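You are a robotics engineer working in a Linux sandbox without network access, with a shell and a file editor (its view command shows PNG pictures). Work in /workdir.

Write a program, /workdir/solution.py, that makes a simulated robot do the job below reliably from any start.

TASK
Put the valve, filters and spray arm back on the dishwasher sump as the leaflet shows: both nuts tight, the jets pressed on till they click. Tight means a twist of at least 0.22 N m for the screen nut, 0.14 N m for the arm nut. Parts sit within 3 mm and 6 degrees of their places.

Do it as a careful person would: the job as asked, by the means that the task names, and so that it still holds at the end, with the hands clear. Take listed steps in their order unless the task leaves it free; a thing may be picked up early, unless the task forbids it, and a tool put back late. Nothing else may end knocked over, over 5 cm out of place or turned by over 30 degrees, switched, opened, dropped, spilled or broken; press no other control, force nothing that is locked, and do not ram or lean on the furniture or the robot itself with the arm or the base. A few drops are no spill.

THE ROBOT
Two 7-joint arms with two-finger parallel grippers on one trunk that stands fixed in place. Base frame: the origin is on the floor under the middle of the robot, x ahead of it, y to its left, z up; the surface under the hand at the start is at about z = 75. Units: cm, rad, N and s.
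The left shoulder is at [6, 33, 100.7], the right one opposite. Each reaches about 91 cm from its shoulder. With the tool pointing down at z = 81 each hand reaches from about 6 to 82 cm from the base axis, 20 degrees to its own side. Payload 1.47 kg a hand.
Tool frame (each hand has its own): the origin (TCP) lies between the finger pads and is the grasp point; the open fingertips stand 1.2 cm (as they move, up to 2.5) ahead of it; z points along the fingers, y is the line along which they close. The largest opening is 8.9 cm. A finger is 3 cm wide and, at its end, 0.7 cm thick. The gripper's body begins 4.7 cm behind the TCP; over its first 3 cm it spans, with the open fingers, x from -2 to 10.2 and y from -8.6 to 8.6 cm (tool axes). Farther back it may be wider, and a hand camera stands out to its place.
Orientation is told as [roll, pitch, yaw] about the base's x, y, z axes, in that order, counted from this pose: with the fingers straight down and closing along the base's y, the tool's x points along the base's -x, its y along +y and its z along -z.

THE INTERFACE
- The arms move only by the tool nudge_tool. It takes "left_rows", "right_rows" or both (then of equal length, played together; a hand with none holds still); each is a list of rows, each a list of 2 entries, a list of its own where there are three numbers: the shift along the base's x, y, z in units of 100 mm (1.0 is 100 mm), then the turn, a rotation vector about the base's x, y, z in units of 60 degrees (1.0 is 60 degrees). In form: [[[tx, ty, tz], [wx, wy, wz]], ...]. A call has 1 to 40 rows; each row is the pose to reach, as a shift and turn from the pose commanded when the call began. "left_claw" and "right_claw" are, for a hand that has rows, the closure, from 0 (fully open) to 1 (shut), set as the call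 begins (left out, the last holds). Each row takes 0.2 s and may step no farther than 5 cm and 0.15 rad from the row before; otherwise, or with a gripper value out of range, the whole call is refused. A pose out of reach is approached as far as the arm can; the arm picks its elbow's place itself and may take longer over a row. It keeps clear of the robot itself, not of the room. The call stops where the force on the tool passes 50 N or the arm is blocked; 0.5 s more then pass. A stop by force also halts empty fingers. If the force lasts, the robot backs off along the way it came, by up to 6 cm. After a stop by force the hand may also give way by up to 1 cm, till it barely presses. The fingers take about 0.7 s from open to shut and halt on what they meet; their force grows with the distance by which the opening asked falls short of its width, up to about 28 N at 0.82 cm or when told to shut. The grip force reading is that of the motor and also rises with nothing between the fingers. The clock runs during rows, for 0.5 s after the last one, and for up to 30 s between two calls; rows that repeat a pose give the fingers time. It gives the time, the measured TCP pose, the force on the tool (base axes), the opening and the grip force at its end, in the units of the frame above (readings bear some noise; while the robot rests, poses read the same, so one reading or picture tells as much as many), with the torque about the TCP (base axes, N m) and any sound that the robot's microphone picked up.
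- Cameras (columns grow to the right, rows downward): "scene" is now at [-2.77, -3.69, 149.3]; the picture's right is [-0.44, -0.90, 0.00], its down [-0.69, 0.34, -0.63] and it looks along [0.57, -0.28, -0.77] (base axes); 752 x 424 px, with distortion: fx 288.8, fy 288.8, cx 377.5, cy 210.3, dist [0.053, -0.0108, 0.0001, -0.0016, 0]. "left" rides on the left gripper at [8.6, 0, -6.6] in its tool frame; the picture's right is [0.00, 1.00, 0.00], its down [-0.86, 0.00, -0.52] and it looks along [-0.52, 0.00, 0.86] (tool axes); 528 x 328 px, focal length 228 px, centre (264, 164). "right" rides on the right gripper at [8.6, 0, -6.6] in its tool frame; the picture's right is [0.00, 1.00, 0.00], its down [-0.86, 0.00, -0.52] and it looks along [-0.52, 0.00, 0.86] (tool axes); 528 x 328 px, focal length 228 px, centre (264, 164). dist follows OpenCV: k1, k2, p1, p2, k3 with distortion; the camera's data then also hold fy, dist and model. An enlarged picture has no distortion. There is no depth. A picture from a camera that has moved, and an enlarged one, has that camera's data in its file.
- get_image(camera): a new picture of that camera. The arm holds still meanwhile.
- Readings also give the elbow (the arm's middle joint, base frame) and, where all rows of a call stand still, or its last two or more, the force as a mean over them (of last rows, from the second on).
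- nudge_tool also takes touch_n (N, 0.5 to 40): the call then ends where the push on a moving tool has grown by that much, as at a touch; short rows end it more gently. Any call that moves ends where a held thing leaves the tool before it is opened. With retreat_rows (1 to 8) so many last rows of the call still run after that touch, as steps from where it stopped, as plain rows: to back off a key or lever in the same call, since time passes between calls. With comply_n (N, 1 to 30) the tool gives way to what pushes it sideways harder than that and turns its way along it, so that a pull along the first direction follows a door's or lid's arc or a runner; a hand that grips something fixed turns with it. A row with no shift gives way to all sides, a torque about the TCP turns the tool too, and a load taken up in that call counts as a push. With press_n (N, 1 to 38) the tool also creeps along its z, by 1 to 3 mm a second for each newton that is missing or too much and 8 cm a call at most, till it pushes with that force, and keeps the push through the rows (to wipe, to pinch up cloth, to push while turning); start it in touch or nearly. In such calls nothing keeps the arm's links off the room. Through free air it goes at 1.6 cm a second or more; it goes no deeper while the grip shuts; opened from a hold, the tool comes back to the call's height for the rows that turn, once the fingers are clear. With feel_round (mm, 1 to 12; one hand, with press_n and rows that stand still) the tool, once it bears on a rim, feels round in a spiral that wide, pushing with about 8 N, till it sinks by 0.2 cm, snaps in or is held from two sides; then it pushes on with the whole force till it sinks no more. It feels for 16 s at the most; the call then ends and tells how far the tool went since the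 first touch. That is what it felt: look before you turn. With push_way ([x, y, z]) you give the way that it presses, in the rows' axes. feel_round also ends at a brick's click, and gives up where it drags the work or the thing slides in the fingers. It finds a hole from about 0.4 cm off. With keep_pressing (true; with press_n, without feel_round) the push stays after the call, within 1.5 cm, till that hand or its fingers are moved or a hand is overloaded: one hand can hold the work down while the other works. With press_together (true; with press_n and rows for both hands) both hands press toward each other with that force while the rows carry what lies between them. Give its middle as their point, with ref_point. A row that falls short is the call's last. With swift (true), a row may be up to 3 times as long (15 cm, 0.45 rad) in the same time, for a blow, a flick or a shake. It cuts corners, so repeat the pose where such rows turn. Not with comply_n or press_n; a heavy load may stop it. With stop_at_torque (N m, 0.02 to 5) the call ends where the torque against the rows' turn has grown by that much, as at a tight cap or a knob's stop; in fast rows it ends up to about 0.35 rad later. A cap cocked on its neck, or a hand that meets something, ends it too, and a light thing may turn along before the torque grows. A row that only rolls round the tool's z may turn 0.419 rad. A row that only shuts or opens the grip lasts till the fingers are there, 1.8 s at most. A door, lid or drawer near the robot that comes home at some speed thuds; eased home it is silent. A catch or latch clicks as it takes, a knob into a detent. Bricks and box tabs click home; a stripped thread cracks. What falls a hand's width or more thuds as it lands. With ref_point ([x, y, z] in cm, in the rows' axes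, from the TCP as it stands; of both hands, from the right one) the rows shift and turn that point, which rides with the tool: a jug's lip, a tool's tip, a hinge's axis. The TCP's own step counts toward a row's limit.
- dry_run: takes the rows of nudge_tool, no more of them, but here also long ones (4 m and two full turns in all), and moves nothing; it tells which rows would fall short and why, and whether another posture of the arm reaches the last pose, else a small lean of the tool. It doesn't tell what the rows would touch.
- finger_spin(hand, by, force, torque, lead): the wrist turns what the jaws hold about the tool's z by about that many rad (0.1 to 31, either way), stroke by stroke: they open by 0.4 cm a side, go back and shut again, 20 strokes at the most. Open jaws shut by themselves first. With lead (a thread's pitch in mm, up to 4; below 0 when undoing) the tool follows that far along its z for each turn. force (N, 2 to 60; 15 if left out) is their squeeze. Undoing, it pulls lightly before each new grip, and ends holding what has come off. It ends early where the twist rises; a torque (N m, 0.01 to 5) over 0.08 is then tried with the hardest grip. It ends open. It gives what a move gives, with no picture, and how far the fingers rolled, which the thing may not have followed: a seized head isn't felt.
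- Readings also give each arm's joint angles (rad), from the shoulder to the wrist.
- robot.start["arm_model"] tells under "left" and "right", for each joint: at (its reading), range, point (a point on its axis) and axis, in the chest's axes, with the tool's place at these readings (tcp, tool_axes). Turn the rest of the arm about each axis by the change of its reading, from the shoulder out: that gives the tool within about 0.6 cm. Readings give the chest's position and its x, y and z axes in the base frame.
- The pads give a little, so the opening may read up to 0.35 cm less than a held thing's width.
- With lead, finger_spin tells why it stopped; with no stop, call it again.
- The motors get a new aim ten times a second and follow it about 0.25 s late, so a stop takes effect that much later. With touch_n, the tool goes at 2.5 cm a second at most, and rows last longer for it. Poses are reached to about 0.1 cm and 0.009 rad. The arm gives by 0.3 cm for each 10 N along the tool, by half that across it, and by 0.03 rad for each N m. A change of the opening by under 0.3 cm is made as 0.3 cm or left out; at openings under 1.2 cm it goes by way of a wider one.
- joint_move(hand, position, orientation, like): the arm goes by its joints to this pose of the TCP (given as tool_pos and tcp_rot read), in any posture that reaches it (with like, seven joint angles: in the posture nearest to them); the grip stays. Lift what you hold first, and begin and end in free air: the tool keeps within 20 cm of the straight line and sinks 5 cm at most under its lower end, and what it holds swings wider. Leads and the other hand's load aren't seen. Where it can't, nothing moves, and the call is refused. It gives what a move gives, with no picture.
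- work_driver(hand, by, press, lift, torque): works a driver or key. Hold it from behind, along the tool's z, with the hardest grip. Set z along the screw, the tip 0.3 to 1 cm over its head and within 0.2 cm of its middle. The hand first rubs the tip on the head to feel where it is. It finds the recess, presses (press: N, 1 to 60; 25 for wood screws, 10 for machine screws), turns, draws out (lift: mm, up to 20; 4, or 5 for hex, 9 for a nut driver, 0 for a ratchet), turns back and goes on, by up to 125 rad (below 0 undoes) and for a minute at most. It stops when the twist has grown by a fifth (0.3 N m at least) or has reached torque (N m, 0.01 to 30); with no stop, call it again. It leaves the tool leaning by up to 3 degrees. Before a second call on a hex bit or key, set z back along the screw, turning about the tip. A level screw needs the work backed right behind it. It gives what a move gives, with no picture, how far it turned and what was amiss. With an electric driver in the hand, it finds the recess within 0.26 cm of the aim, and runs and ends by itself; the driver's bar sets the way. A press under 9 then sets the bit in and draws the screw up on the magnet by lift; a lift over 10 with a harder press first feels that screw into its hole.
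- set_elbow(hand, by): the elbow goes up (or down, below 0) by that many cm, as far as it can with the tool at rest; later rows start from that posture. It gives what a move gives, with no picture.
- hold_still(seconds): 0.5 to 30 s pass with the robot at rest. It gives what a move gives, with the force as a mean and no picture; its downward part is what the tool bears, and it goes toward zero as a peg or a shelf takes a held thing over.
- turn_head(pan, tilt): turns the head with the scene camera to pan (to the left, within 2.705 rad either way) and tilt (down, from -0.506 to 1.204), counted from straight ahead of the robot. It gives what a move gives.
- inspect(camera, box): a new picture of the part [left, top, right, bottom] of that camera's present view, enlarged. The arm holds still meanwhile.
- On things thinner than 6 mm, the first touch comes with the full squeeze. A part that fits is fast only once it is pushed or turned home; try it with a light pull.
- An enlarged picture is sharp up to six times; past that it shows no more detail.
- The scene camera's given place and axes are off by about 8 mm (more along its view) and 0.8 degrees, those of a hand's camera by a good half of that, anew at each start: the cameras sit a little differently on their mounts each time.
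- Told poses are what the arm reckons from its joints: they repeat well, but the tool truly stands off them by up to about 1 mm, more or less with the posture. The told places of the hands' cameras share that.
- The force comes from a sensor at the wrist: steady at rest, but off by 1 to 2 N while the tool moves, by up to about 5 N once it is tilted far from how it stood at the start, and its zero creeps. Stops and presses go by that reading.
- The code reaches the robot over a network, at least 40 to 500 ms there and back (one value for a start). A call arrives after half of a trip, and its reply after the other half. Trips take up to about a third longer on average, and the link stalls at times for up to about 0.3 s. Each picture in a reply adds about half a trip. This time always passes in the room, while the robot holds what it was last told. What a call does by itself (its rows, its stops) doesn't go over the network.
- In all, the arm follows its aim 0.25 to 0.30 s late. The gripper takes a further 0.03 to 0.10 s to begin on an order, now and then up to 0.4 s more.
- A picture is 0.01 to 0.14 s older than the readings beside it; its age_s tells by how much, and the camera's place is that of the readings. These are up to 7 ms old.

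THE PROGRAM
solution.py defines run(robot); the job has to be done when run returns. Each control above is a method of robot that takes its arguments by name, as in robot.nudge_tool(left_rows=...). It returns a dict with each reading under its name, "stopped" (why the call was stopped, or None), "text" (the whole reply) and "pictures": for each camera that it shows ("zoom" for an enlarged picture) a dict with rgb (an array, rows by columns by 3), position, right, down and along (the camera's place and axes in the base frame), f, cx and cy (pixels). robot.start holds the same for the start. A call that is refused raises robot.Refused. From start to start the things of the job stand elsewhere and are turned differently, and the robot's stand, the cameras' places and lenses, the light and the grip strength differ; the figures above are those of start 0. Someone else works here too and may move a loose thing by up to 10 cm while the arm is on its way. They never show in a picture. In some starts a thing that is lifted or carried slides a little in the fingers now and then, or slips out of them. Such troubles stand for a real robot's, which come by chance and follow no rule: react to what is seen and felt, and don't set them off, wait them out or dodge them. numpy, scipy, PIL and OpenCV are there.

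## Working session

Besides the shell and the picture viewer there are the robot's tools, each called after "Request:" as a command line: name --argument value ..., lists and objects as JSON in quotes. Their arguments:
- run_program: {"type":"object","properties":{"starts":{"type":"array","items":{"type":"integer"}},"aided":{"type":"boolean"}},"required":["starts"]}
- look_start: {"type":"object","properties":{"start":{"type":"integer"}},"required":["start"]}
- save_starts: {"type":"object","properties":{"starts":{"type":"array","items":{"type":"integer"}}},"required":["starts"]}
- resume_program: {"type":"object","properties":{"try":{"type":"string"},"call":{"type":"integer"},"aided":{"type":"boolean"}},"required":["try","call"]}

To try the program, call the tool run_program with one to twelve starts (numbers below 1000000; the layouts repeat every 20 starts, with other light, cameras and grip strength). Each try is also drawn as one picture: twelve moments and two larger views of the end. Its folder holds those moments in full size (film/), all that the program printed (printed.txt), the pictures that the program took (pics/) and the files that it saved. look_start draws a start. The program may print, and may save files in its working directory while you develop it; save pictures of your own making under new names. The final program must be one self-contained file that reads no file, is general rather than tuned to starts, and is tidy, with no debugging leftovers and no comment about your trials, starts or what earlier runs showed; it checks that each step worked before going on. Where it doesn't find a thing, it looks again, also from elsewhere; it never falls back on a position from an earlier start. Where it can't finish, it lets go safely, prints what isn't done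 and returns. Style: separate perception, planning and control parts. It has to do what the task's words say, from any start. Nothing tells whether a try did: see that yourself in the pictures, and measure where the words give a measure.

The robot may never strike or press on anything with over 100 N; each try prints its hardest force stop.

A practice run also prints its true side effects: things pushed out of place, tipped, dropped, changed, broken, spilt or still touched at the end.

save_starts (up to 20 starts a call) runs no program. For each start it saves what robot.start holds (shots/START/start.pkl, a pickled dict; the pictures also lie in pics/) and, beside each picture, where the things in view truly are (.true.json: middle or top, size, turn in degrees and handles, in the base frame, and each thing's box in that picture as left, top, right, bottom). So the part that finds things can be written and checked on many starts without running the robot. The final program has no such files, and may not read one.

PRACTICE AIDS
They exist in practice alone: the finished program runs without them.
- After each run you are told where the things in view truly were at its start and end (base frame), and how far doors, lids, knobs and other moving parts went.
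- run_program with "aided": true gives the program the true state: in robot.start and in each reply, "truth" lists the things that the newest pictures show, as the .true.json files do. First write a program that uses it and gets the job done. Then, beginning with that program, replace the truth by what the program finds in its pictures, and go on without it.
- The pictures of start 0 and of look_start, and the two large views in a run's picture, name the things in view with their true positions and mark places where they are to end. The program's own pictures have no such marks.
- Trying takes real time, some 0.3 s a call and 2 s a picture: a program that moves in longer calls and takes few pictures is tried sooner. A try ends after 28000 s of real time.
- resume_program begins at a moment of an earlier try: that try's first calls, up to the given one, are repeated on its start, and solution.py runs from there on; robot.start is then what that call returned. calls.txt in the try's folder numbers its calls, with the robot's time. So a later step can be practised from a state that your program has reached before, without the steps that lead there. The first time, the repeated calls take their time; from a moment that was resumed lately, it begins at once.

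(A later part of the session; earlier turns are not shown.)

```bash
cd /workdir; cat src/00_head* src/10_models* src/20_views*
```

```text
"""Reassemble a dishwasher sump: valve, screen, screen nut, filters, rings, spray arm, arm nut, jets.

The right hand does the work and its camera does the looking. Lengths are in cm, angles in rad,
and a pose is a 4 x 4 matrix. The file has five parts: models, perception, planning, control, the job.
"""
from dataclasses import dataclass, replace
from functools import cached_property, lru_cache
from itertools import islice

import cv2
import numpy as np
from scipy.optimize import least_squares
from scipy.spatial.transform import Rotation


# ======================================================================================
# Models: poses, the shapes of the things and the shape of the hand
# ======================================================================================

TABLE = 75.0
UP = np.array([0.0, 0.0, 1.0])
DEG = np.pi / 180


def pose(position=(0, 0, 0), turn=(0, 0, 0)):
    """The pose with that position and that rotation (a rotation vector or a matrix)."""
    turn = np.asarray(turn, float)
    result = np.eye(4)
    result[:3, :3] = turn if turn.ndim == 2 else cv2.Rodrigues(turn)[0]
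    result[:3, 3] = position
    return result


def level(x, y, z, yaw=0.0):
    return pose((x, y, z), (0, 0, yaw))


def inverse(frame):
    return pose(-frame[:3, 3] @ frame[:3, :3], frame[:3, :3].T)


def apply(frame, points):
    return np.asarray(points, float) @ frame[:3, :3].T + frame[:3, 3]


def shifted(frame, shift):
    return pose(shift) @ frame


def turned(frame, turn, pivot):
    return pose(pivot, turn) @ pose(-np.asarray(pivot, float)) @ frame


def turn_between(first, second):
    """The rotation vector, in base axes, that leads from the first pose to the second."""
    return Rotation.from_matrix(second[:3, :3] @ first[:3, :3].T).as_rotvec()


def yaw_of(frame):
    return np.arctan2(frame[1, 0], frame[0, 0])


def tilt_of(frame):
    return np.arccos(np.clip(frame[2, 2], -1, 1))


def wrap(angle, period=2 * np.pi):
    return (angle + period / 2) % period - period / 2


def length(vector):
    return float(np.linalg.norm(vector))


def polygon_distance(corners, u, v):
    """Signed distance of the points (u, v) from a polygon; below zero inside it."""
    nearest = np.full(u.shape, np.inf)
    inside = np.zeros(u.shape, bool)
    for (u0, v0), (u1, v1) in zip(corners, np.roll(corners, -1, axis=0)):
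        du, dv, pu, pv = u1 - u0, v1 - v0, u - u0, v - v0
        share = np.clip((pu * du + pv * dv) / (du * du + dv * dv), 0, 1)
        nearest = np.minimum(nearest, (pu - share * du) ** 2 + (pv - share * dv) ** 2)
        if dv:
            inside ^= ((v0 > v) != (v1 > v)) & (pu < pv * du / dv)
    return np.where(inside, -1, 1) * np.sqrt(nearest)


def line_edge(start, end, spacing):
    """Points along a line, each followed by the line's direction."""
    start, span = np.asarray(start, float), np.subtract(end, start)
    count = max(1, round(length(span) / spacing))
    points = start + (np.arange(count)[:, None] + 0.5) / count * span
    return np.hstack([points, np.tile(span / length(span), (count, 1))])


def circle_edge(x, y, z, radius, flutes=0.0):
    """Points along a level circle, each followed by its direction; flutes is the depth of twelve grooves."""
    count = 96 if flutes else int(np.clip(36 * radius, 20, 72))
    angle = (np.arange(count) + 0.5) * 2 * np.pi / count
    flat = radius * (1 - flutes * np.sin(6 * angle) ** 2) * np.exp(1j * angle)
    way = np.roll(flat, -1) - np.roll(flat, 1)
    way /= abs(way)
    return np.column_stack([x + flat.real, y + flat.imag, 0 * angle + z, way.real, way.imag, 0 * angle])


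class Lathe:
    """A solid turned about an upright axis; its profile lists (radius, height) or (radius, height, flutes)."""

    def __init__(self, profile, x=0.0, y=0.0, hollow=False):
        self.profile = np.array([(*corner, 0)[:3] for corner in profile], float)
        self.x, self.y, self.hollow = x, y, hollow
        self.section = np.column_stack([self.profile[:, 0] * (1 - self.profile[:, 2] / 2), self.profile[:, 1]])
        self.section[self.section[:, 0] == 0, 0] = -self.section[:, 0].max()

    def distance(self, points):
        radii = np.hypot(points[..., 0] - self.x, points[..., 1] - self.y)
        return polygon_distance(self.section, radii, points[..., 2])

    def edges(self):
        return [circle_edge(self.x, self.y, z, radius, flutes) for radius, z, flutes in self.profile if radius]

    def flanks(self, eye):
        """The straight lines where the smooth outer walls turn away from the eye."""
        lines = []
        toward = complex(eye[0] - self.x, eye[1] - self.y)
        for (r0, z0, flutes), (r1, z1, _) in zip(self.profile, self.profile[1:]):
            if self.hollow or flutes or z1 - z0 < 0.3:
                continue
            cosine = (r0 + (r1 - r0) * (eye[2] - z0) / (z1 - z0)) / abs(toward)
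            for side in (-1, 1) if abs(cosine) < 1 else ():
                way = toward / abs(toward) * np.exp(1j * side * np.arccos(cosine))
                ends = [(self.x + r * way.real, self.y + r * way.imag, z) for r, z in ((r0, z0), (r1, z1))]
                lines.append(line_edge(*ends, 0.15))
        return lines


class Slab:
    """A polygon drawn up from one height to another."""

    hollow = False

    def __init__(self, corners, bottom, top, spacing=0.4, drawn=True):
        self.corners, self.bottom, self.top = np.array(corners, float), bottom, top
        self.spacing, self.drawn = spacing, drawn

    def distance(self, points):
        side = polygon_distance(self.corners, points[..., 0], points[..., 1])
        end = np.maximum(self.bottom - points[..., 2], points[..., 2] - self.top)
        return np.hypot(np.maximum(side, 0), np.maximum(end, 0)) + np.minimum(np.maximum(side, end), 0)

    def edges(self):
        sides = zip(self.corners, np.roll(self.corners, -1, axis=0)) if self.drawn else ()
        return [line_edge((*start, self.top), (*end, self.top), self.spacing) for start, end in sides]

    def flanks(self, eye):
        return []


class Prism(Slab):
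    """A polygon in y and z, drawn along x."""

    def distance(self, points):
        return super().distance(points[..., [1, 2, 0]])


def rectangle(x0, x1, y0, y1, corner=0.0, facets=4):
    """The corners of a rectangle, rounded off by straight facets if corner is above zero."""
    angles = np.linspace(0, np.pi / 2, facets + 1) if corner else np.zeros(1)
    x0, x1, y0, y1 = x0 + corner, x1 - corner, y0 + corner, y1 - corner
    middles = [(x1, y1), (x0, y1), (x0, y0), (x1, y0)]
    return [(x + corner * np.cos(angle + i * np.pi / 2), y + corner * np.sin(angle + i * np.pi / 2))
            for i, (x, y) in enumerate(middles) for angle in angles]


def bore(radius, bottom, top, chamfer, x=0.0, y=0.0):
    """A hole with a chamfered mouth."""
    mouth = radius + chamfer
    profile = [(0, bottom), (radius, bottom), (radius, top - chamfer), (mouth, top), (mouth, top + 0.2), (0, top + 0.2)]
    return Lathe(profile, x, y, hollow=True)


class Shape:
    """A rigid thing, made of solids added and hollows cut in turn, with the edges that a camera sees on it.

    colour is (hue in degrees, saturation); period is the turn after which it looks the same, zero if it is round.
    """

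    def __init__(self, name, pieces, marks=(), colour=(35, 0.14), period=0.0):
        self.name, self.pieces, self.period = name, pieces, period
        self.tint = colour[1] * np.exp(1j * colour[0] * DEG)
        edges = np.vstack([edge for piece in pieces for edge in piece.edges()] + list(marks))
        self.edges = edges[abs(self.distance(edges[:, :3])) < 0.1]
        self.height = self.edges[:, 2].max()
        self.radius = np.hypot(self.edges[:, 0], self.edges[:, 1]).max()
        self.bounds = np.array([(-self.radius, -self.radius, min(0, self.edges[:, 2].min() - 0.6)),
                                (self.radius, self.radius, self.height)])

    @cached_property
    def core(self):
        """Points inside it: whatever its pose, a picture shows its colour there."""
        low, high = self.edges[:, :3].min(0) * (1, 1, 0), self.edges[:, :3].max(0)
        points = np.random.default_rng(0).uniform(low, high, (4000, 3))
        return points[self.distance(points) < -0.1][:24]

    def distance(self, points):
        result = np.full(points.shape[:-1], np.inf)
        for piece in self.pieces:
            own = piece.distance(points)
            result = np.maximum(result, -own) if piece.hollow else np.minimum(result, own)
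        return result

    def period_at(self, frame):
        """The turn about the vertical after which it looks the same, when it lies as in that pose."""
        return self.period if abs(frame[2, 2]) > 0.95 else 2 * np.pi

    def resting(self, turn):
        """Its pose when it rests on the plane z = 0 in that rotation, with its middle over the origin."""
        frame = pose(turn=turn)
        x, y, _ = apply(frame, self.height / 2 * UP)
        return shifted(frame, (-x, -y, -apply(frame, self.edges[:, :3])[:, 2].min()))

    def outline(self, eye):
        return np.vstack([self.edges] + [line for piece in self.pieces for line in piece.flanks(eye)])

    def blocks(self, points, eye):
        """Which of the points it hides from the eye."""
        span = np.linalg.norm(eye - points, axis=1)
        ways = (eye - points) / span[:, None]
        walls = (self.bounds[:, None] - points) / (ways + 1e-9)
        enter, leave = np.maximum(walls.min(0).max(1), 0.05), np.minimum(walls.max(0).min(1), span)
        crossing = enter < leave
        steps = enter[crossing, None] + (leave - enter)[crossing, None] * np.linspace(0, 1, 40) ** 1.5
        probes = points[crossing, None] + steps[..., None] * ways[crossing, None]
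        crossing[crossing] = (self.distance(probes) < -0.02).any(1)
        return crossing


# The sump's origin is on the table under its post; x points to the end with the valve.
DECK, POST_TOP = 6.15, 12.8
POST, WELL, VALVE_HOLE = (0.0, 0.0), (-8.75, 0.0), (5.5, 3.2)
SUMP = Shape("sump", [
    Slab(rectangle(-14.47, 9.45, -7.47, 7.47, 3.97), 0, DECK),
    bore(2.935, 1.68, DECK, 0.125, *WELL),
    bore(1.035, 3.55, DECK, 0.125, *VALVE_HOLE),
    Lathe([(0, DECK), (1.4, DECK), (1.4, 7.78), (1.31, 7.87), (1, 7.87),
           (1, POST_TOP - 0.09), (0.91, POST_TOP), (0, POST_TOP)]),
    Slab(rectangle(-2.8, 2.8, -11.8, -7.0), 0, 5.6, drawn=False),
    Slab(rectangle(-9.8, -7.2, -10.5, -7.0), 0, 4.0, drawn=False)], period=2 * np.pi)

# The leaflet leans back on a stand; its origin is in the middle of its lower edge.
LEAFLET_CORNERS = [(-21, 0, 0.2), (21, 0, 0.2), (21, -15, 26.45), (-21, -15, 26.45)]
LEAFLET = Shape("leaflet", [Prism([(0, 0), (0, 0.2), (-15, 26.45), (-19.2, 0)], -21, 21, drawn=False)],
                [line_edge(LEAFLET_CORNERS[i - 1], LEAFLET_CORNERS[i], 0.6) for i in range(4)], (36, 0.22), 2 * np.pi)

# Each part's origin is in the middle of its underside; the screen's is in the hole for the post.
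TAB, PEG, PEG_TOP = 6.05, 12.8, 2.3
VALVE = Shape("valve", [
    Lathe([(0, 0), (0.85, 0), (0.99, 0.15), (0.99, 2.41), (0.85, 2.56), (0, 2.56)])], colour=(4, 0.65))
SCREEN = Shape("screen", [
    Slab(rectangle(-13.53, 8.52, -6.52, 6.52, 3.45), 0, 0.3),
    Lathe([(0, -1), (1.44, -1), (1.44, 0.3), (0, 0.6)], hollow=True),
    Lathe([(0, -1), (3.0, -1), (3.0, 0.3), (0, 0.6)], *WELL, hollow=True),
    Slab(rectangle(TAB - 0.6, TAB + 0.6, -2.15, 2.15), 0.2, 1.85, spacing=0.2)], period=2 * np.pi)
SCREEN_NUT = Shape("screen nut", [Lathe([(1.45, 0, 0.06), (2.5, 0, 0.06), (2.5, 1.8, 0.06), (1.45, 1.8, 0.06)])],
                  colour=(28, 0.52), period=np.pi / 6)
FINE_FILTER = Shape("fine filter", [
    Lathe([(0, 0), (2.75, 0), (2.9, 0.15), (2.9, 4.45), (2.9, 5.6),
           (2.51, 5.6), (2.42, 5.51), (2.42, 0.77), (0, 0.77)])])
COARSE_FILTER = Shape("coarse filter", [
    Lathe([(0, 0), (2.3, 0), (2.4, 0.1), (2.4, 4.77), (2.04, 4.77), (2.04, 0.34), (0, 0.34)]),
    Slab(rectangle(-2.2, 2.2, -0.38, 0.38), 4.6, 5.97, spacing=0.12)], colour=(-137, 0.46), period=np.pi)
RING = Shape("ring", [Lathe([(1.04, 0), (1.8, 0), (1.8, 0.8), (1.12, 0.8), (1.04, 0.72)])], colour=(46, 0.56))
SPRAY_ARM = Shape("spray arm", [
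    Slab([(0, 2.56), (-13.95, 1.46), (-14.43, 0.98), (-14.43, -0.98), (-13.95, -1.46),
          (0, -2.56), (13.95, -1.46), (14.43, -0.98), (14.43, 0.98), (13.95, 1.46)], 0, 1.55, spacing=0.3),
    Lathe([(0, 0), (1.035, 0), (1.035, 1.58), (0, 2)], hollow=True),
    *[Lathe([(0, 1.5), (0.45, 1.6), (0.45, PEG_TOP - 0.09), (0.36, PEG_TOP), (0, PEG_TOP)], x) for x in (-PEG, PEG)]],
    marks=[circle_edge(side * x, 0, 1.6, 0.2) for side in (-1, 1) for x in (4, 7, 10)], period=np.pi)
ARM_NUT = Shape("arm nut", [
    Lathe([(0, 1.2), (1.03, 1.2), (1.05, 0.05, 0.08), (1.96, 0.05, 0.04),
           (1.97, 1.5, 0.015), (1.59, 1.89), (0, 1.89)])], period=np.pi / 6)
JET = Shape("jet", [Lathe([(0, 0.8), (0.46, 0.8), (0.46, 0), (1, 0), (1, 0.9), (0.4, 1.5), (0.19, 1.5), (0, 1.5)])],
            colour=(101, 0.42))
# The tilts, in degrees, at which a dropped part may come to rest other than upright.
FALLEN_TILTS = {VALVE: [90], SCREEN_NUT: [90], FINE_FILTER: [90, 180], COARSE_FILTER: [90],
                ARM_NUT: [90, 180], JET: [90, 135, 180]}


@dataclass(eq=False)
class Thing:
    """A shape at a pose; quality is the share of its edges that the pictures bore out."""
    shape: Shape
    pose: np.ndarray
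    quality: float = 0.0

    @property
    def place(self):
        return self.pose[:3, 3]

    @property
    def middle(self):
        return apply(self.pose, (0, 0, self.shape.height / 2))

    def distance(self, points):
        return self.shape.distance(apply(inverse(self.pose), points))


def parting(first, second):
    """How far two poses of one thing lie apart, in place and in tilt, as a way in cm."""
    return length(first.place - second.place) + first.shape.radius * length(first.pose[:3, 2] - second.pose[:3, 2])


# The hand, in its tool frame.
TOOL_DOWN = np.diag([-1.0, 1.0, -1.0])
FULL_OPENING = 8.88
LENS = (8.6, 0.0, -6.6)
PICTURE_SIZE, FOCAL = np.array([528, 328]), 227.8


def tool_pose(position, yaw=np.pi, lean=0.0):
    """The tool pointing down, then leaning about its closing axis.

    At a yaw of pi the camera is on the side away from the robot; a lean above zero lifts the camera.
    """
    return tool_at(position, (0, lean, yaw))


def tool_angles(tool):
    """Roll, lean and yaw of a tool pose."""
    return Rotation.from_matrix(tool[:3, :3] @ TOOL_DOWN).as_euler("xyz")


def tool_at(position, angles):
    return pose(position, Rotation.from_euler("xyz", angles).as_matrix() @ TOOL_DOWN)


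def fingertip(opening):
    """How far the fingertips stand ahead of the TCP."""
    return np.sqrt(5.5 ** 2 - (opening / 2 - 0.9) ** 2) - 3.0


def finger_boxes(opening):
    """The fingers as boxes (x0, x1, y0, y1, z0, z1)."""
    face, tip = opening / 2, fingertip(opening)
    one = [(-1.6, 1.6, face, face + 0.7, tip - 4.0, tip), (-1.0, 1.0, face + 0.7, face + 1.45, tip - 4.3, tip - 0.8)]
< truncated lines 346-406 >
... return layers / np.maximum(1, np.hypot(layers[..., :1], layers[..., 1:]))


def sample(image, pixels):
    grid = np.asarray(pixels, np.float32).reshape(-1, np.shape(pixels)[-2], 2)
    return cv2.remap(image, grid, None, cv2.INTER_LINEAR).reshape(*np.shape(pixels)[:-1], -1)


def hidden(points, eye, things):
    """Which of the points lie behind one of the things."""
    blocked = np.zeros(len(points), bool)
    for thing in things:
        frame = inverse(thing.pose)
        blocked[~blocked] = thing.shape.blocks(apply(frame, points[~blocked]), apply(frame, eye))
    return blocked


class View:
    """A picture that the hand took at that tool pose and opening, with the camera at mount in the tool frame."""

    def __init__(self, picture, tool, opening, mount):
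        self.rgb, self.focal = picture["rgb"], picture["f"]
        self.centre = np.array([picture["cx"], picture["cy"]]) - 0.5
        self.tool, self.camera = tool, tool @ mount
        self.fingers = Thing(finger_shape(round(opening, 1)), tool)
        self.size = np.array(self.rgb.shape[1::-1])
        self.dark = np.percentile(self.rgb.max(2), 25) + 8.0 if self.focal < 1.2 * FOCAL else 16.0
        self._edges, self._spread = None, {}

    @property
    def eye(self):
        return self.camera[:3, 3]

    def project(self, points):
        local = apply(inverse(self.camera), points)
        return self.centre + self.focal * local[..., :2] / np.maximum(local[..., 2:], 0.1)

    def shows(self, points, margin=2):
        pixels = self.project(points)
        return ((pixels > margin) & (pixels < self.size - 1 - margin)).all(-1)

    def scale(self, point):
        """Pixels to a cm at that point."""
        return self.focal / length(point - self.eye)

    def edge_field(self, width):
        """The edges, blurred to about that many pixels."""
        step = round(2 * np.log2(np.clip(width, 1, 24)))
        if self._edges is None:
            self._edges = edge_map(self.rgb)
        if step not in self._spread:
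            self._spread[step] = spread_edges(self._edges, 2 ** (step / 2))
        return self._spread[step]

    def hidden(self, points, things):
        return hidden(points, self.eye, [*things, self.fingers])

    def clear_share(self, thing, others):
        """The share of the thing that lies in the picture with nothing else before it."""
        core = apply(thing.pose, thing.shape.core)
        return (self.shows(core) & ~self.hidden(core, others)).mean()

    def visible_edges(self, thing, others=()):
        """The edges of the thing that this view shows, in the thing's own frame."""
        edges = thing.shape.outline(apply(inverse(thing.pose), self.eye))
        edges = edges[self.shows(apply(thing.pose, edges[:, :3]))]
        return edges[~self.hidden(apply(thing.pose, edges[:, :3]), [thing, *others])]

    def colour_support(self, shape, points):
        """For each point, how well the picture shows the shape's colour there: from 0 to 1."""
        rgb = sample(self.rgb, self.project(points)) + 8.0
        tint = rgb @ np.exp(2j * np.pi * np.arange(3) / 3) / rgb.max(-1)
        bright = np.clip(2.5 * (rgb.max(-1) / self.dark - 1), 0, 1)
        return np.exp(-abs(tint - shape.tint) ** 2 / 0.09) * bright * self.shows(points)

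    def edge_support(self, edges, poses, width):
        """For each pose and each edge point, how well the picture bears it out: from -1 to 1."""
        frames = (inverse(self.camera) @ poses).astype(np.float32)
        points = edges[:, :3].astype(np.float32) @ frames[:, :3, :3].transpose(0, 2, 1) + frames[:, None, :3, 3]
        ways = edges[:, 3:].astype(np.float32) @ frames[:, :3, :3].transpose(0, 2, 1)
        flat = points[..., :2] / np.maximum(points[..., 2:], 0.1)
        du, dv = np.moveaxis(ways[..., :2] - flat * ways[..., 2:], -1, 0)
        found = sample(self.edge_field(width), self.centre + self.focal * flat)
        return (found[..., 0] * (dv * dv - du * du) - found[..., 1] * 2 * du * dv) / (du * du + dv * dv + 1e-9)

    def hints(self, shape, edges, poses, blur):
        """For each pose, how strongly colour and edges, blurred by that many cm, hint at the shape."""
        hints, shown = np.zeros(len(poses)), self.shows(poses[:, :3, 3])
        if shown.any():
            core = shape.core @ poses[shown, :3, :3].transpose(0, 2, 1) + poses[shown, None, :3, 3]
            hints[shown] = self.colour_support(shape, core).mean(1)
        hints[hints <= 0.25] = 0
        if hints.any():
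            support = self.edge_support(edges, poses[hints > 0], blur * self.focal / (self.eye[2] - TABLE))
            hints[hints > 0] *= np.maximum(support.mean(1), 0) ** 3
        return hints


def fit(thing, views, play, others=(), axes=None, pivot=None):
    """The thing at the pose that suits the views best.

    play is how far it may be off: three shifts and three turns about the pivot, along the given axes.
    Poses are drawn at random, and the best ones of each round give the spread of the next, on ever sharper edges.
    """
    play = np.asarray(play, float)
    free = np.nonzero(play)[0]
    frame = pose(thing.middle if pivot is None else pivot, np.eye(3) if axes is None else axes)
    local = inverse(frame) @ thing.pose
    scales = [view.scale(thing.middle) for view in views]
    random = np.random.default_rng(0)

    def poses(shares):
        offsets = np.zeros((len(shares), 6))
        offsets[:, free] = shares * play[free]
        moves = np.tile(np.eye(4), (len(shares), 1, 1))
        moves[:, :3, :3], moves[:, :3, 3] = Rotation.from_rotvec(offsets[:, 3:]).as_matrix(), offsets[:, :3]
        return frame @ moves @ local

    def edges_at(shares):
        return [view.visible_edges(Thing(thing.shape, poses(shares[None])[0]), others) for view in views]

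    def support(shares, edges, width, most=400):
        stride = 1 + sum(map(len, edges)) // most
        found = [view.edge_support(seen[::stride], poses(shares), width * scale)
                 for view, seen, scale in zip(views, edges, scales) if len(seen)]
        return np.hstack(found).mean(1) if found else np.zeros(len(shares))

    def merit(shares, edges, width, most=400):
        return support(shares, edges, width, most) - 0.02 * (shares ** 2).sum(1)

    def settle(mean, spread, edges, widths):
        for width in widths:
            shares = mean + random.standard_normal((240, len(free))) @ spread
            shares[0] = mean
            best = shares[np.argsort(-merit(shares, edges, width))[:24]]
            spread = np.linalg.cholesky(1.3 * (best - mean).T @ (best - mean) / len(best) + 0.1 * spread.T @ spread).T
            mean = best.mean(0)
        return mean, spread

    travel = play[free] * np.where(free < 3, 1, min(thing.shape.radius, 10))
    fine = max(0.015, 1 / max(scales))
    coarse = float(np.clip(travel.max() / 6, max(0.08, fine), 0.45))
    cell = np.minimum(coarse / travel, 0.5)
    edges = edges_at(np.zeros(len(free)))
    shares = random.uniform(-1, 1, (int(np.clip(2 * np.prod(1 / cell), 300, 6000)), len(free)))
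    shares = shares[np.argsort(-merit(shares, edges, coarse, 160))]
    results = []
    while len(results) < 3 and len(shares):
        mean, spread = settle(shares[0], np.diag(cell), edges, np.geomspace(coarse, max(fine, coarse / 2), 3))
        seen = edges_at(mean)
        mean, spread = settle(mean, 1.5 * spread, seen, np.geomspace(max(fine, coarse / 2), fine, 5))
        results.append((merit(mean[None], seen, 1.5 * fine)[0], mean, spread, seen))
        shares = shares[(abs(shares - shares[0]) > 2 * cell).any(1)]
    _, mean, spread, seen = max(results, key=lambda result: result[0])
    mean, _ = settle(mean, spread, seen, [fine] * 3)
    enough = min(1, sum(map(len, seen)) / 30)
    return Thing(thing.shape, poses(mean[None])[0], enough * float(support(mean[None], seen, 1.5 * fine)[0]))


def recognise(thing, views, play, others, **frame):
    """As fit, but the quality also takes in whether the thing has its colour."""
    found = fit(thing, views, play, others, **frame)
    core = apply(found.pose, thing.shape.core)
    shown = [(view, core[view.shows(core) & ~view.hidden(core, others)]) for view in views]
    colours = [view.colour_support(thing.shape, points).mean() for view, points in shown if len(points) > 2]
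    return replace(found, quality=found.quality * np.sqrt(max(colours, default=1.0)))


def likely_poses(shape, rest, floor, views, others, area, spacing):
    """Poses at that height, in the attitude rest, where the views hint at the shape; the likeliest come first."""
    edges = shape.outline(apply(inverse(rest), (0.1, 0.1, 40)))
    overhead = edges[:, None, :3] + np.array([0.4, 1.0])[:, None] * rest[2, :3]
    edges = edges[(shape.distance(overhead) > 0.1).all(1)]
    edges = edges[np.linspace(0, len(edges) - 1, 64).astype(int)]
    x, y = np.meshgrid(np.arange(*area[:2], spacing), np.arange(*area[2:], spacing))
    places = np.column_stack([x.ravel(), y.ravel(), np.full(x.size, floor)])
    borne = np.full(len(places), floor == TABLE)
    for other in others:
        free = other.distance(places + 0.15 * UP) > 0
        places, borne = places[free], borne[free] | (other.distance(places[free] - 0.15 * UP) < 0)
    places = places[borne]
    period = shape.period_at(rest)
    turns = int(np.ceil(period * min(shape.radius, 12) / spacing)) if period > 1 else 1
    poses, scores = np.zeros((0, 4, 4)), np.zeros(0)
    for yaw in period * np.arange(turns) / turns:
        for first in range(0, len(places), 4000):
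            batch = np.tile(level(0, 0, 0, yaw) @ rest, (len(places[first:first + 4000]), 1, 1))
            batch[:, :3, 3] += places[first:first + 4000]
            hints = sum((view.hints(shape, edges, batch, 0.5 * spacing) for view in views), np.zeros(len(batch)))
            poses, scores = np.vstack([poses, batch[hints > 0.0005]]), np.r_[scores, hints[hints > 0.0005]]
    while len(scores):
        best = poses[scores.argmax()]
        apart = abs((poses - best)[:, :2] @ np.array([shape.radius / 2, 0, shape.height, 1])).max(1) >= 3 * spacing
        poses, scores = poses[apart], scores[apart]
        yield best


def best_views(thing, views, others):
    """The views in the order of how clear and how large they show the thing."""
    return sorted(views, key=lambda view: -view.clear_share(thing, others) ** 2 * view.scale(thing.middle))


def search(shape, views, others, area=WORK_AREA, rest=np.eye(4), floor=TABLE):
    """The thing of that shape that the views show best in the area (x0, x1, y0, y1), or None."""
    spacing = float(np.clip(shape.radius / 5, 0.3, 1.1))
    turn = max(2 * spacing / shape.radius, 0.12) if shape.period_at(rest) else 0
    hinted = islice(likely_poses(shape, rest, floor, views, others, area, spacing), 40)
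    guesses = (Thing(shape, guess) for guess in hinted)
    in_sight = (guess for guess in guesses if any(view.clear_share(guess, others) > 0.5 for view in views))
    best = Thing(shape, rest)
    for guess in islice(in_sight, 6):
        for view in best_views(guess, views, others)[:2]:
            found = recognise(guess, [view], [2 * spacing, 2 * spacing, 0, 0, 0, turn], others)
            found.quality *= view.clear_share(found, others)
            apart = all(other.distance(apply(found.pose, shape.core)).min() > 0 for other in others)
            if apart and found.quality > best.quality:
                best = found
        if best.quality > SURE:
            break
    return best if best.quality > SEEN else None


def search_dropped(shape, views, others, area, floors):
    """What search finds for each of the floors and each way that the part may lie on it, upright first."""
    spins = np.arange(0, shape.period, np.pi / 3) if shape.period > 1 else [0]
    rests = [np.eye(4)] + [shape.resting(Rotation.from_euler("zy", (spin, tilt * DEG)).as_matrix())
                           for tilt in FALLEN_TILTS.get(shape, ()) for spin in spins]
    return filter(None, (search(shape, views, others, area, rest, floor) for floor in floors for rest in rests))


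def calibrate(sightings, mount):
    """How the hand camera truly sits, and where the sump stands, from the told mount and (view, fitted sump) pairs."""
    marks = np.array([(*POST, POST_TOP)] + [(*spot, DECK) for spot in (POST, WELL, VALVE_HOLE, (-4, -6), (-4, 6))])
    seen = []
    for view, sump in sightings:
        points = apply(sump.pose, marks)
        shown = view.shows(points)
        seen.append((view.tool @ mount, marks[shown], apply(inverse(view.camera), points[shown])))
    first = level(*sightings[0][1].place[:2], TABLE, yaw_of(sightings[0][1].pose))

    def misfits(values):
        correction, sump = pose(values[:3], values[3:6]), first @ level(*values[6:])
        gaps = [apply(inverse(told @ correction) @ sump, own) for told, own, _ in seen]
        return np.vstack([local * measured[:, 2:] / local[:, 2:] - measured + 0.2 * (local - measured)
                          for local, (_, _, measured) in zip(gaps, seen)])

    doubt = np.array([0.04] * 3 + [2.0] * 3 + [0, 0, 1.0, 0])
    values = least_squares(lambda values: np.r_[misfits(values).ravel(), doubt * values], np.zeros(10),
                           loss="soft_l1", f_scale=0.05).x
    return mount @ pose(values[:3], values[3:6]), first @ level(*values[6:])


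class Scene:
    """The things found so far, and for each seated part the thing that carries it."""

    def __init__(self):
        self.things, self.carriers, self.standing_places = [], {}, []

    def add(self, thing):
        self.things.append(thing)
        self.standing_places.append(thing.place[:2])

    def remove(self, thing):
        self.things.remove(thing)
        self.carriers.pop(thing, None)

    def one(self, shape):
        return next((thing for thing in self.things if thing.shape is shape), None)

    def loose(self, shape):
        return next((thing for thing in self.things if thing.shape is shape and thing not in self.carriers), None)

    def count(self, shape):
        return sum(thing.shape is shape for thing in self.things)

    def on_their_own(self):
        """The parts that lie on the table."""
        return [thing for thing in self.things if thing.shape not in (SUMP, LEAFLET) and thing not in self.carriers
                and thing.middle[2] < TABLE + 4]

    def besides(self, *things):
        return [thing for thing in self.things if thing not in things]

    def move(self, thing, new_pose):
        for rider, carrier in self.carriers.items():
            if carrier is thing:
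                self.move(rider, new_pose @ inverse(thing.pose) @ rider.pose)
        thing.pose = new_pose

    def on_table(self, points):
        """Which points lie between the places where things were seen to stand."""
        hull = cv2.convexHull(np.float32(self.standing_places))[:, 0].astype(float)
        return polygon_distance(hull, points[:, 0], points[:, 1]) < 0
```

```bash
cd /workdir; tail -30 src/10_models.py; head -40 src/20_views.py; cat src/30_arm.py src/35_plan.py
```

```text
def finger_boxes(opening):
    """The fingers as boxes (x0, x1, y0, y1, z0, z1)."""
    face, tip = opening / 2, fingertip(opening)
    one = [(-1.6, 1.6, face, face + 0.7, tip - 4.0, tip), (-1.0, 1.0, face + 0.7, face + 1.45, tip - 4.3, tip - 0.8)]
    one += [(-1.1, 1.1, face + 0.3, face + back - 2.4, tip - back - 0.6, tip - back) for back in (4.3, 4.8, 5.3, 5.8)]
    return one + [(x0, x1, -y1, -y0, z0, z1) for x0, x1, y0, y1, z0, z1 in one]


@lru_cache(maxsize=None)
def finger_shape(opening):
    return Shape("fingers", [Slab(rectangle(*box[:4]), *box[4:], spacing=1.0) for box in finger_boxes(opening)])


def box_surface(box, spacing):
    ticks = [np.linspace(low, high, int(np.ceil((high - low) / spacing)) + 1) for low, high in np.reshape(box, (3, 2))]
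    points = np.stack(np.meshgrid(*ticks), -1).reshape(-1, 3)
    return points[((points == box[::2]) | (points == box[1::2])).any(1)]


@lru_cache(maxsize=None)
def hand_surface(opening):
    """Points on the fingers, their links, the body, the camera and the wrist."""
    face, knuckle = opening / 2, fingertip(opening) - 5.9
    body = [(-1.5, 1.5, face, face + 4.2, -8.0, knuckle), (-1.5, 1.5, -face - 4.2, -face, -8.0, knuckle),
            (-2.0, 3.5, -5.1, 5.1, -12.0, -4.7), (-5.7, -2.5, -3.5, 3.5, -12.0, -8.3),
            (3.5, 11.2, -2.6, 2.6, -11.0, -5.5)]
    return np.vstack([box_surface(box, 1.0) for box in finger_boxes(opening)] + [box_surface(box, 1.8) for box in body]
                     + [box_surface((-4.5, 4.5, -4.5, 4.5, -28.0, -12.0), 3.0)])


# ======================================================================================
# Perception: pictures, and fitting the models' edges to them
# ======================================================================================

OPPONENT = np.float32([[1 / 3, 1 / 3, 1 / 3], [0.9, -0.9, 0], [0.4, 0.4, -0.8]])
WORK_AREA = (15, 105, -80, 10)
SEEN, CLEAR, SURE = 0.25, 0.35, 0.5


def square(middle, reach):
    return middle[0] - reach, middle[0] + reach, middle[1] - reach, middle[1] + reach


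def edge_map(rgb):
    """Thin edges as complex numbers: the size tells how sure an edge is, the angle is twice that of its normal."""
    tones = cv2.GaussianBlur(np.sqrt(rgb.astype(np.float32) + 6) @ OPPONENT.T, (0, 0), 1.2)
    gx, gy = (cv2.Scharr(tones, cv2.CV_32F, *order) / 32 for order in ((1, 0), (0, 1)))
    tensor = (gx * gx - gy * gy).sum(2) + 2j * (gx * gy).sum(2)
    strength = np.sqrt(abs(tensor))
    normal = np.sqrt(tensor) / np.maximum(strength, 1e-6)
    rows, columns = np.indices(strength.shape, np.float32)
    beside = {step: cv2.remap(strength, columns + step * normal.real, rows + step * normal.imag, cv2.INTER_LINEAR,
                              borderMode=cv2.BORDER_REPLICATE) for step in (-3, -1, 1, 3)}
    bend = np.maximum(2 * strength - beside[-1] - beside[1], 1e-6)
    offset = (beside[1] - beside[-1]) / (2 * bend)
    ridge = np.clip(1 - abs(offset), 0, 1)
    rise = np.maximum(strength - (beside[-3] + beside[3]) / 2, 0)
    noise = 0.02 + 1.5 * np.percentile(strength, 30)
    return (ridge * rise ** 2 / (rise ** 2 + noise ** 2) * normal ** 2).astype(np.complex64)


def spread_edges(edges, width):
    """An edge map blurred so that a lone edge still scores one on its line; real and imaginary parts as two layers."""
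    layers = cv2.GaussianBlur(np.dstack([edges.real, edges.imag]), (0, 0), width) * np.float32(2.5 * width)
    return layers / np.maximum(1, np.hypot(layers[..., :1], layers[..., 1:]))


def sample(image, pixels):
    grid = np.asarray(pixels, np.float32).reshape(-1, np.shape(pixels)[-2], 2)

# ======================================================================================
# Planning: postures, room for the hand, grasps and routes
# ======================================================================================

LOOK_HEIGHT = 6.5
TRAVEL_GAP = 2.0
TRAVEL_FLOOR = TABLE + 6.5   # clears any loose part, wherever it may have been moved


class ArmModel:
    """Forward and inverse kinematics of the right arm."""

    def __init__(self, start):
        model = start["arm_model"]["right"]
        chest = pose(start["chest position"], np.array(start["chest axes"]).T)
        self.home = np.array(model["at"])
        self.limits = np.array(model["range"]) + np.outer([0.04] * 6 + [0.4], (1, -1))
        self.points = apply(chest, model["point"])
        self.axes = np.array(model["axis"]) @ chest[:3, :3].T
        self.axes /= np.linalg.norm(self.axes, axis=1, keepdims=True)
        self.tool = chest @ pose(model["tcp"], Rotation.from_matrix(np.array(model["tool_axes"]).T).as_matrix())

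    def forward(self, joints):
        """The tool's pose, and a point and the direction of each joint's axis."""
        frame, points, axes = np.eye(4), [], []
        for point, axis, angle in zip(self.points, self.axes, joints - self.home):
            points.append(apply(frame, point))
            axes.append(frame[:3, :3] @ axis)
            frame = frame @ turned(np.eye(4), axis * angle, point)
        return frame @ self.tool, np.array(points), np.array(axes)

    def heading(self, tool):
        return np.arctan2(*(tool[1::-1, 3] - self.points[0, 1::-1]))

    def unwound_angles(self, tool):
        """The tool's angles, with the yaw counted the way round that the wrist can turn."""
        roll, lean, yaw = tool_angles(tool)
        return roll, lean, self.heading(tool) + (yaw - self.heading(tool)) % (2 * np.pi)

    def posture(self, goal):
        """Joint angles that reach the goal with the elbow up and off the joints' limits, or None."""
        heading = self.heading(goal)
        joints = np.array([heading, 0.4, 0, 1.3, 0, 1.0, wrap(np.pi + heading - tool_angles(goal)[2])])
        for _ in range(60):
            tool, points, axes = self.forward(joints)
            error = np.r_[goal[:3, 3] - tool[:3, 3], 20 * cv2.Rodrigues(goal[:3, :3] @ tool[:3, :3].T)[0].ravel()]
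            jacobian = np.vstack([np.cross(axes, tool[:3, 3] - points).T, 20 * axes.T])
            solver = jacobian.T @ np.linalg.inv(jacobian @ jacobian.T + (0.05 + 0.3 * length(error)) * np.eye(6))
            unswivel = -0.5 * joints * (np.arange(7) == 2)
            step = solver @ error + unswivel - solver @ jacobian @ unswivel
            joints = np.clip(joints + step / max(1, abs(step).max() / 0.4), *self.limits.T)
            if length(error) < 0.02 and abs(step).max() < 0.005:
                return joints
        return None


@dataclass(frozen=True)
class Hold:
    """A way to hold a part: its width between the pads, and the heights of the fingertips and of the wall's top.

    The pads meet the part at x along it. yaw turns the closing line from the part's y; None means any way round.
    """
    width: float
    tips: float
    top: float
    x: float = 0.0
    yaw: float = None


HOLDS = {VALVE: [Hold(2.0, 1.2, 2.4)],
         SCREEN: [Hold(4.3, 0.5, 1.85, TAB, 0.0), Hold(1.2, 0.5, 1.85, TAB, np.pi / 2)],
         SCREEN_NUT: [Hold(4.95, 0.4, 1.8)],
         FINE_FILTER: [Hold(5.8, 3.9, 5.6)],
         COARSE_FILTER: [Hold(0.76, 4.95, 5.97, 0.0, 0.0)],
         RING: [Hold(3.6, 0.15, 0.8)],
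         SPRAY_ARM: [Hold(5.2, 0.55, 1.55, 0.0, 0.0)],
         ARM_NUT: [Hold(3.95, 0.3, 1.5)],
         JET: [Hold(2.0, 0.3, 0.9)]}
SPIN_HOLDS = {SCREEN_NUT: Hold(4.95, 0.9, 1.8), ARM_NUT: Hold(3.95, 0.3, 1.5)}
END_HOLDS = [hold for x in (-PEG, PEG)
             for hold in (Hold(3.35, 0.5, 1.55, x, 0.0), Hold(0.9, 1.75, 2.3, x, np.pi / 2))]
ALL_ROUND = np.arange(24) * 15 * DEG
HANDY_YAWS = np.array([180, 135, 225, 90, 270, 45, 315, 0]) * DEG
LEANS = np.r_[0, 8, -8, 15, -15, -22, 20:60:2.5] * DEG
# The leans at which a fallen part is picked up and set down, either way round. The last pair only lays it more handily.
RIGHTING_LEANS = [(-34, 64), (-30, 60), (-22, 60), (-30, 48), (-12, 60), (-22, 48), (0, 60), (-8, 48), (0, 48), (0, 1)]


@dataclass
class Grasp:
    """Where the tool goes, how wide the part is there, and how far the fingers open around it."""
    tool: np.ndarray
    width: float
    opening: float


def pad_pose(hold, part, yaw, lean):
    """The tool pose that lays the pads on the part with their lowest corner at the hold's height."""
    tool = tool_pose((0, 0, 0), yaw, lean)
    x, z = np.meshgrid(np.linspace(-1.6, 1.6, 17), fingertip(hold.width) - np.linspace(0, 3, 16))
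    pad = apply(tool, np.column_stack([x.ravel(), 0 * x.ravel(), z.ravel()]))
    lowest = pad[:, 2].min()
    touch = pad[pad[:, 2] < lowest + hold.top - hold.tips].mean(0)
    return shifted(tool, apply(part.pose, (hold.x, 0, hold.tips)) - (*touch[:2], lowest))


def pad_spot(width, leans, heights):
    """Where on the pads to hold a point of a part that is picked up at one lean and set down at another.

    heights are the point's over the ground each time. Gives the spot in the tool frame, and the fall left at the end.
    """
    x, depth = np.meshgrid(np.linspace(-1.4, 1.4, 29), np.linspace(0.2, 1.2, 11))
    before, after = (height - depth * np.cos(lean) - 1.6 * abs(np.sin(lean)) - x * np.sin(lean)
                     for lean, height in zip(leans, heights))
    falls = np.where(before > 0.15, np.maximum(0.15 - after, 0), np.inf)
    best = (np.min([depth, 1.6 - abs(x), before, after], axis=0) - falls).argmax()
    return np.array([x.flat[best], 0, fingertip(width) - depth.flat[best]]), falls.flat[best]


class Planner:
    """Chooses grasps, set-down poses and routes among the things of a scene."""

    def __init__(self, arm, scene):
        self.arm, self.scene = arm, scene

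    def gaps(self, points, skip=(), table=True):
        """How far each point is from the nearest thing; anything over 3 cm counts as 3."""
        gaps = np.minimum(points[:, 2] - TABLE, 3.0) if table else np.full(len(points), 3.0)
        for thing in self.scene.things:
            if thing not in skip:
                local = apply(inverse(thing.pose), points)
                near = np.hypot(local[:, 0], local[:, 1]) < thing.shape.radius + 3
                near &= local[:, 2] < thing.shape.height + 3
                if near.any():
                    gaps[near] = np.minimum(gaps[near], thing.shape.distance(local[near]))
        return gaps

    def room(self, tool, opening, skip=(), table=True):
        """The hand's gap to the things, as a share of what it needs: a hair at the fingertips, more farther back."""
        points = hand_surface(round(opening, 1))
        needed = np.clip(0.08 + 0.08 * (fingertip(opening) - points[:, 2]), 0.08, 1.0)
        return min((self.gaps(apply(tool, points) + rise * UP, skip, table) / needed).min() for rise in (0, 2, 4))

    def blindness(self, part, tool):
        """How much of the part other things hide from the camera on its way down to that tool pose: from 0 to 1."""
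        core, others = apply(part.pose, part.shape.core), self.scene.besides(part)
        return max(hidden(core, apply(tool, LENS) + rise * UP, others).mean() for rise in (0, LOOK_HEIGHT))

    def reaches(self, tool, rise=0.0):
        return all(self.arm.posture(shifted(tool, height * UP)) is not None for height in {0.0, rise})

    def opening_for(self, tool, width):
        """How far the fingers can open around something that wide at that tool pose; None if they have no room."""
        return next((width + play for play in (1.6, 0.9) if self.room(tool, width + play) > 1), None)

    def grasps(self, part, leans=LEANS, holds=None):
        """The grasps of an upright part that the hand has room, sight and reach for, the best first."""
        for lean in leans:
            options = []
            for hold in holds or HOLDS[part.shape]:
                for yaw in ALL_ROUND if hold.yaw is None else yaw_of(part.pose) + hold.yaw + np.array([0, np.pi]):
                    tool = pad_pose(hold, part, yaw, lean)
                    opening = self.opening_for(tool, hold.width)
                    if opening and (blindness := self.blindness(part, tool)) < 0.85:
                        room = min(self.room(tool, opening, [part], table=False), 3 * (opening - hold.width))
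                        cost = abs(wrap(yaw - np.pi)) - 1.5 * room + 20 * max(0, blindness - 0.4)
                        options.append((cost, Grasp(tool, hold.width, opening)))
            for _, grasp in sorted(options, key=lambda option: option[0]):
                if self.reaches(grasp.tool, LOOK_HEIGHT):
                    yield grasp

    def placing(self, part, grip, opening, seats, rise):
        """The first of the seats where the hand, holding the part like that, has room and reach; or None."""
        for seat in seats:
            tool = seat @ inverse(grip)
            if self.room(tool, opening, [part]) > 1 and self.reaches(tool, rise):
                return seat
        return None

    def turning(self, part, angle):
        """A grasp that turns a part about its origin, and how much of the angle it can do; or None."""
        for share in (1, 1 / 2, 1 / 4):
            for grasp in self.grasps(part, leans=[0.0]):
                sweep = [turned(grasp.tool, UP * turn, part.place) for turn in np.linspace(0, share * angle, 7)]
                unbroken = abs(np.diff([self.arm.unwound_angles(tool)[2] for tool in sweep])).max() < np.pi
                free = (self.room(tool, grasp.opening, [part]) > 1 and self.reaches(tool) for tool in sweep)
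                if unbroken and all(free):
                    return grasp, share * angle
        return None

    def making_room(self, part):
        """For a spray arm too near to something: a grasp of one end, and a shift that frees its hub; or None."""
        place, outline = part.pose, apply(part.pose, part.shape.edges[:, :3])
        shifts = [reach * way * place[:3, axis] for axis, reaches in ((1, np.arange(1.0, 4.1, 0.5)), (0, (4, 8, 12)))
                  for reach in reaches for way in (-1, 1)]
        for grasp in self.grasps(part, holds=END_HOLDS):
            for shift in shifts:
                ways = np.linspace(0.25, 1, 4)[:, None] * shift
                if self.gaps(np.vstack([outline + way for way in ways]), [part], table=False).min() < 0.5:
                    continue
                part.pose = shifted(place, shift * (1 - 0.5 / length(shift)))
                freed = next(self.grasps(part, leans=[0.0]), None) is not None
                part.pose = place
                if freed and all(self.room(shifted(grasp.tool, way), grasp.opening, [part]) > 1 for way in ways):
                    return grasp, shift
        return None

    def righting(self, part):
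        """For a fallen part: a grasp across its axis, and a pose to let it go in, turned toward upright; or None."""
        width, tilt = 2 * part.shape.radius, tilt_of(part.pose)
        share, most_fall = (0.65, 0.2) if tilt < 2 else (0.35, 1.5)
        point = share * HOLDS[part.shape][0].top * UP
        toward_top, spots = np.arctan2(part.pose[1, 2], part.pose[0, 2]), self.free_spots(part)
        for first, last in DEG * np.array([leans[::way] for leans in RIGHTING_LEANS for way in (1, -1)]):
            for yaw in HANDY_YAWS if tilt > 3 else [toward_top + np.pi * (last > first)]:
                tool = tool_pose((0, 0, 0), yaw, first)
                lying, landed = (part.shape.resting((tool_pose((0, 0, 0), 0, lean) @ inverse(tool) @ part.pose)[:3, :3])
                                 for lean in (first, last))
                on_pads, fall = pad_spot(width, (first, last), (apply(lying, point)[2], apply(landed, point)[2]))
                tool = shifted(tool, apply(part.pose, point) - apply(tool, on_pads))
                opening = self.opening_for(tool, width)
                if fall < most_fall and opening and self.reaches(tool, LOOK_HEIGHT):
                    seats = (level(*spot, turn * DEG) @ landed
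                             for turn in range(90, 271, 45) for spot in spots + fall * UP)
                    seat = self.placing(part, inverse(tool) @ part.pose, opening, seats, LOOK_HEIGHT)
                    if seat is not None:
                        return Grasp(tool, width, opening), seat
                    break
        return None

    def free_spots(self, part):
        """Places on the table with room around them and in easy reach, the nearest to the part first."""
        x, y = np.meshgrid(np.arange(32, 72, 3.0), np.arange(-50, -10, 3.0))
        spots = np.column_stack([x.ravel(), y.ravel(), np.full(x.size, TABLE)])
        spots = spots[self.scene.on_table(spots)]
        around = part.shape.radius * np.column_stack([np.cos(ALL_ROUND), np.sin(ALL_ROUND), 0 * ALL_ROUND]) + 0.5 * UP
        gaps = np.array([self.gaps(spot + around, [part], table=False).min() for spot in spots])
        order = np.argsort(np.linalg.norm(spots - part.place, axis=1) - 30 * gaps)
        return spots[order[gaps[order] > 1]]

    def overlooks(self, place):
        """Two tool poses from which the camera looks down on the surroundings of that place."""
        poses = []
        for side in -5, 5:
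            options = [tool_pose((place[0] - back, place[1] + side, TABLE + 24), np.pi, lean * DEG)
                       for back, lean in ((0, 15), (8, 35), (18, 50))]
            poses += islice((tool for tool in options if self.room(tool, FULL_OPENING) > 1 and self.reaches(tool)), 1)
        return poses

    def lookouts(self, part):
        """Tool poses that give the camera a close and clear view of the part."""
        for yaw in HANDY_YAWS:
            for lean in np.array([10, 30, 50]) * DEG:
                tool = tool_pose(part.middle, yaw, lean) @ pose((0, 0, -10 - part.shape.radius / 2))
                if self.room(tool, FULL_OPENING) > 2 and self.blindness(part, tool) < 0.5 and self.reaches(tool):
                    yield tool
                    break

    def route(self, start, goal, opening, part=None, grip=None):
        """Corner poses of a way from start to goal: straight as seen from above, and as low as the things allow."""
        points = hand_surface(round(opening, 1))
        if part is not None:
            outline = part.shape.edges[::3, :3]
            points = np.vstack([points, apply(grip, outline), apply(grip, outline * (1, 1, 0))])
        ends = np.array([[*tool[:3, 3], *self.arm.unwound_angles(tool)] for tool in (start, goal)])
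        count = 2 + int(length(ends[1, :3] - ends[0, :3]) / 2.5 + abs(ends[1, 3:] - ends[0, 3:]).max() / 0.15)
        poses = [tool_at(values[:3], values[3:]) for values in np.linspace(*ends, count)]
        heights = []
        for tool in poses:
            surface = apply(tool, points)
            rise = max(0.0, TRAVEL_FLOOR - surface[:, 2].min())
            while (gap := self.gaps(surface + rise * UP, [part]).min()) < TRAVEL_GAP:
                rise += TRAVEL_GAP + 0.3 - gap
            heights.append(tool[2, 3] + rise)
        heights = np.minimum(np.maximum.accumulate(heights), np.maximum.accumulate(heights[::-1])[::-1])
        heights = np.maximum(heights, np.maximum(np.r_[heights[1:], 0], np.r_[0, heights[:-1]]))
        return [shifted(tool, (height - tool[2, 3]) * UP) for tool, height in zip(poses, heights)] + [goal]
```

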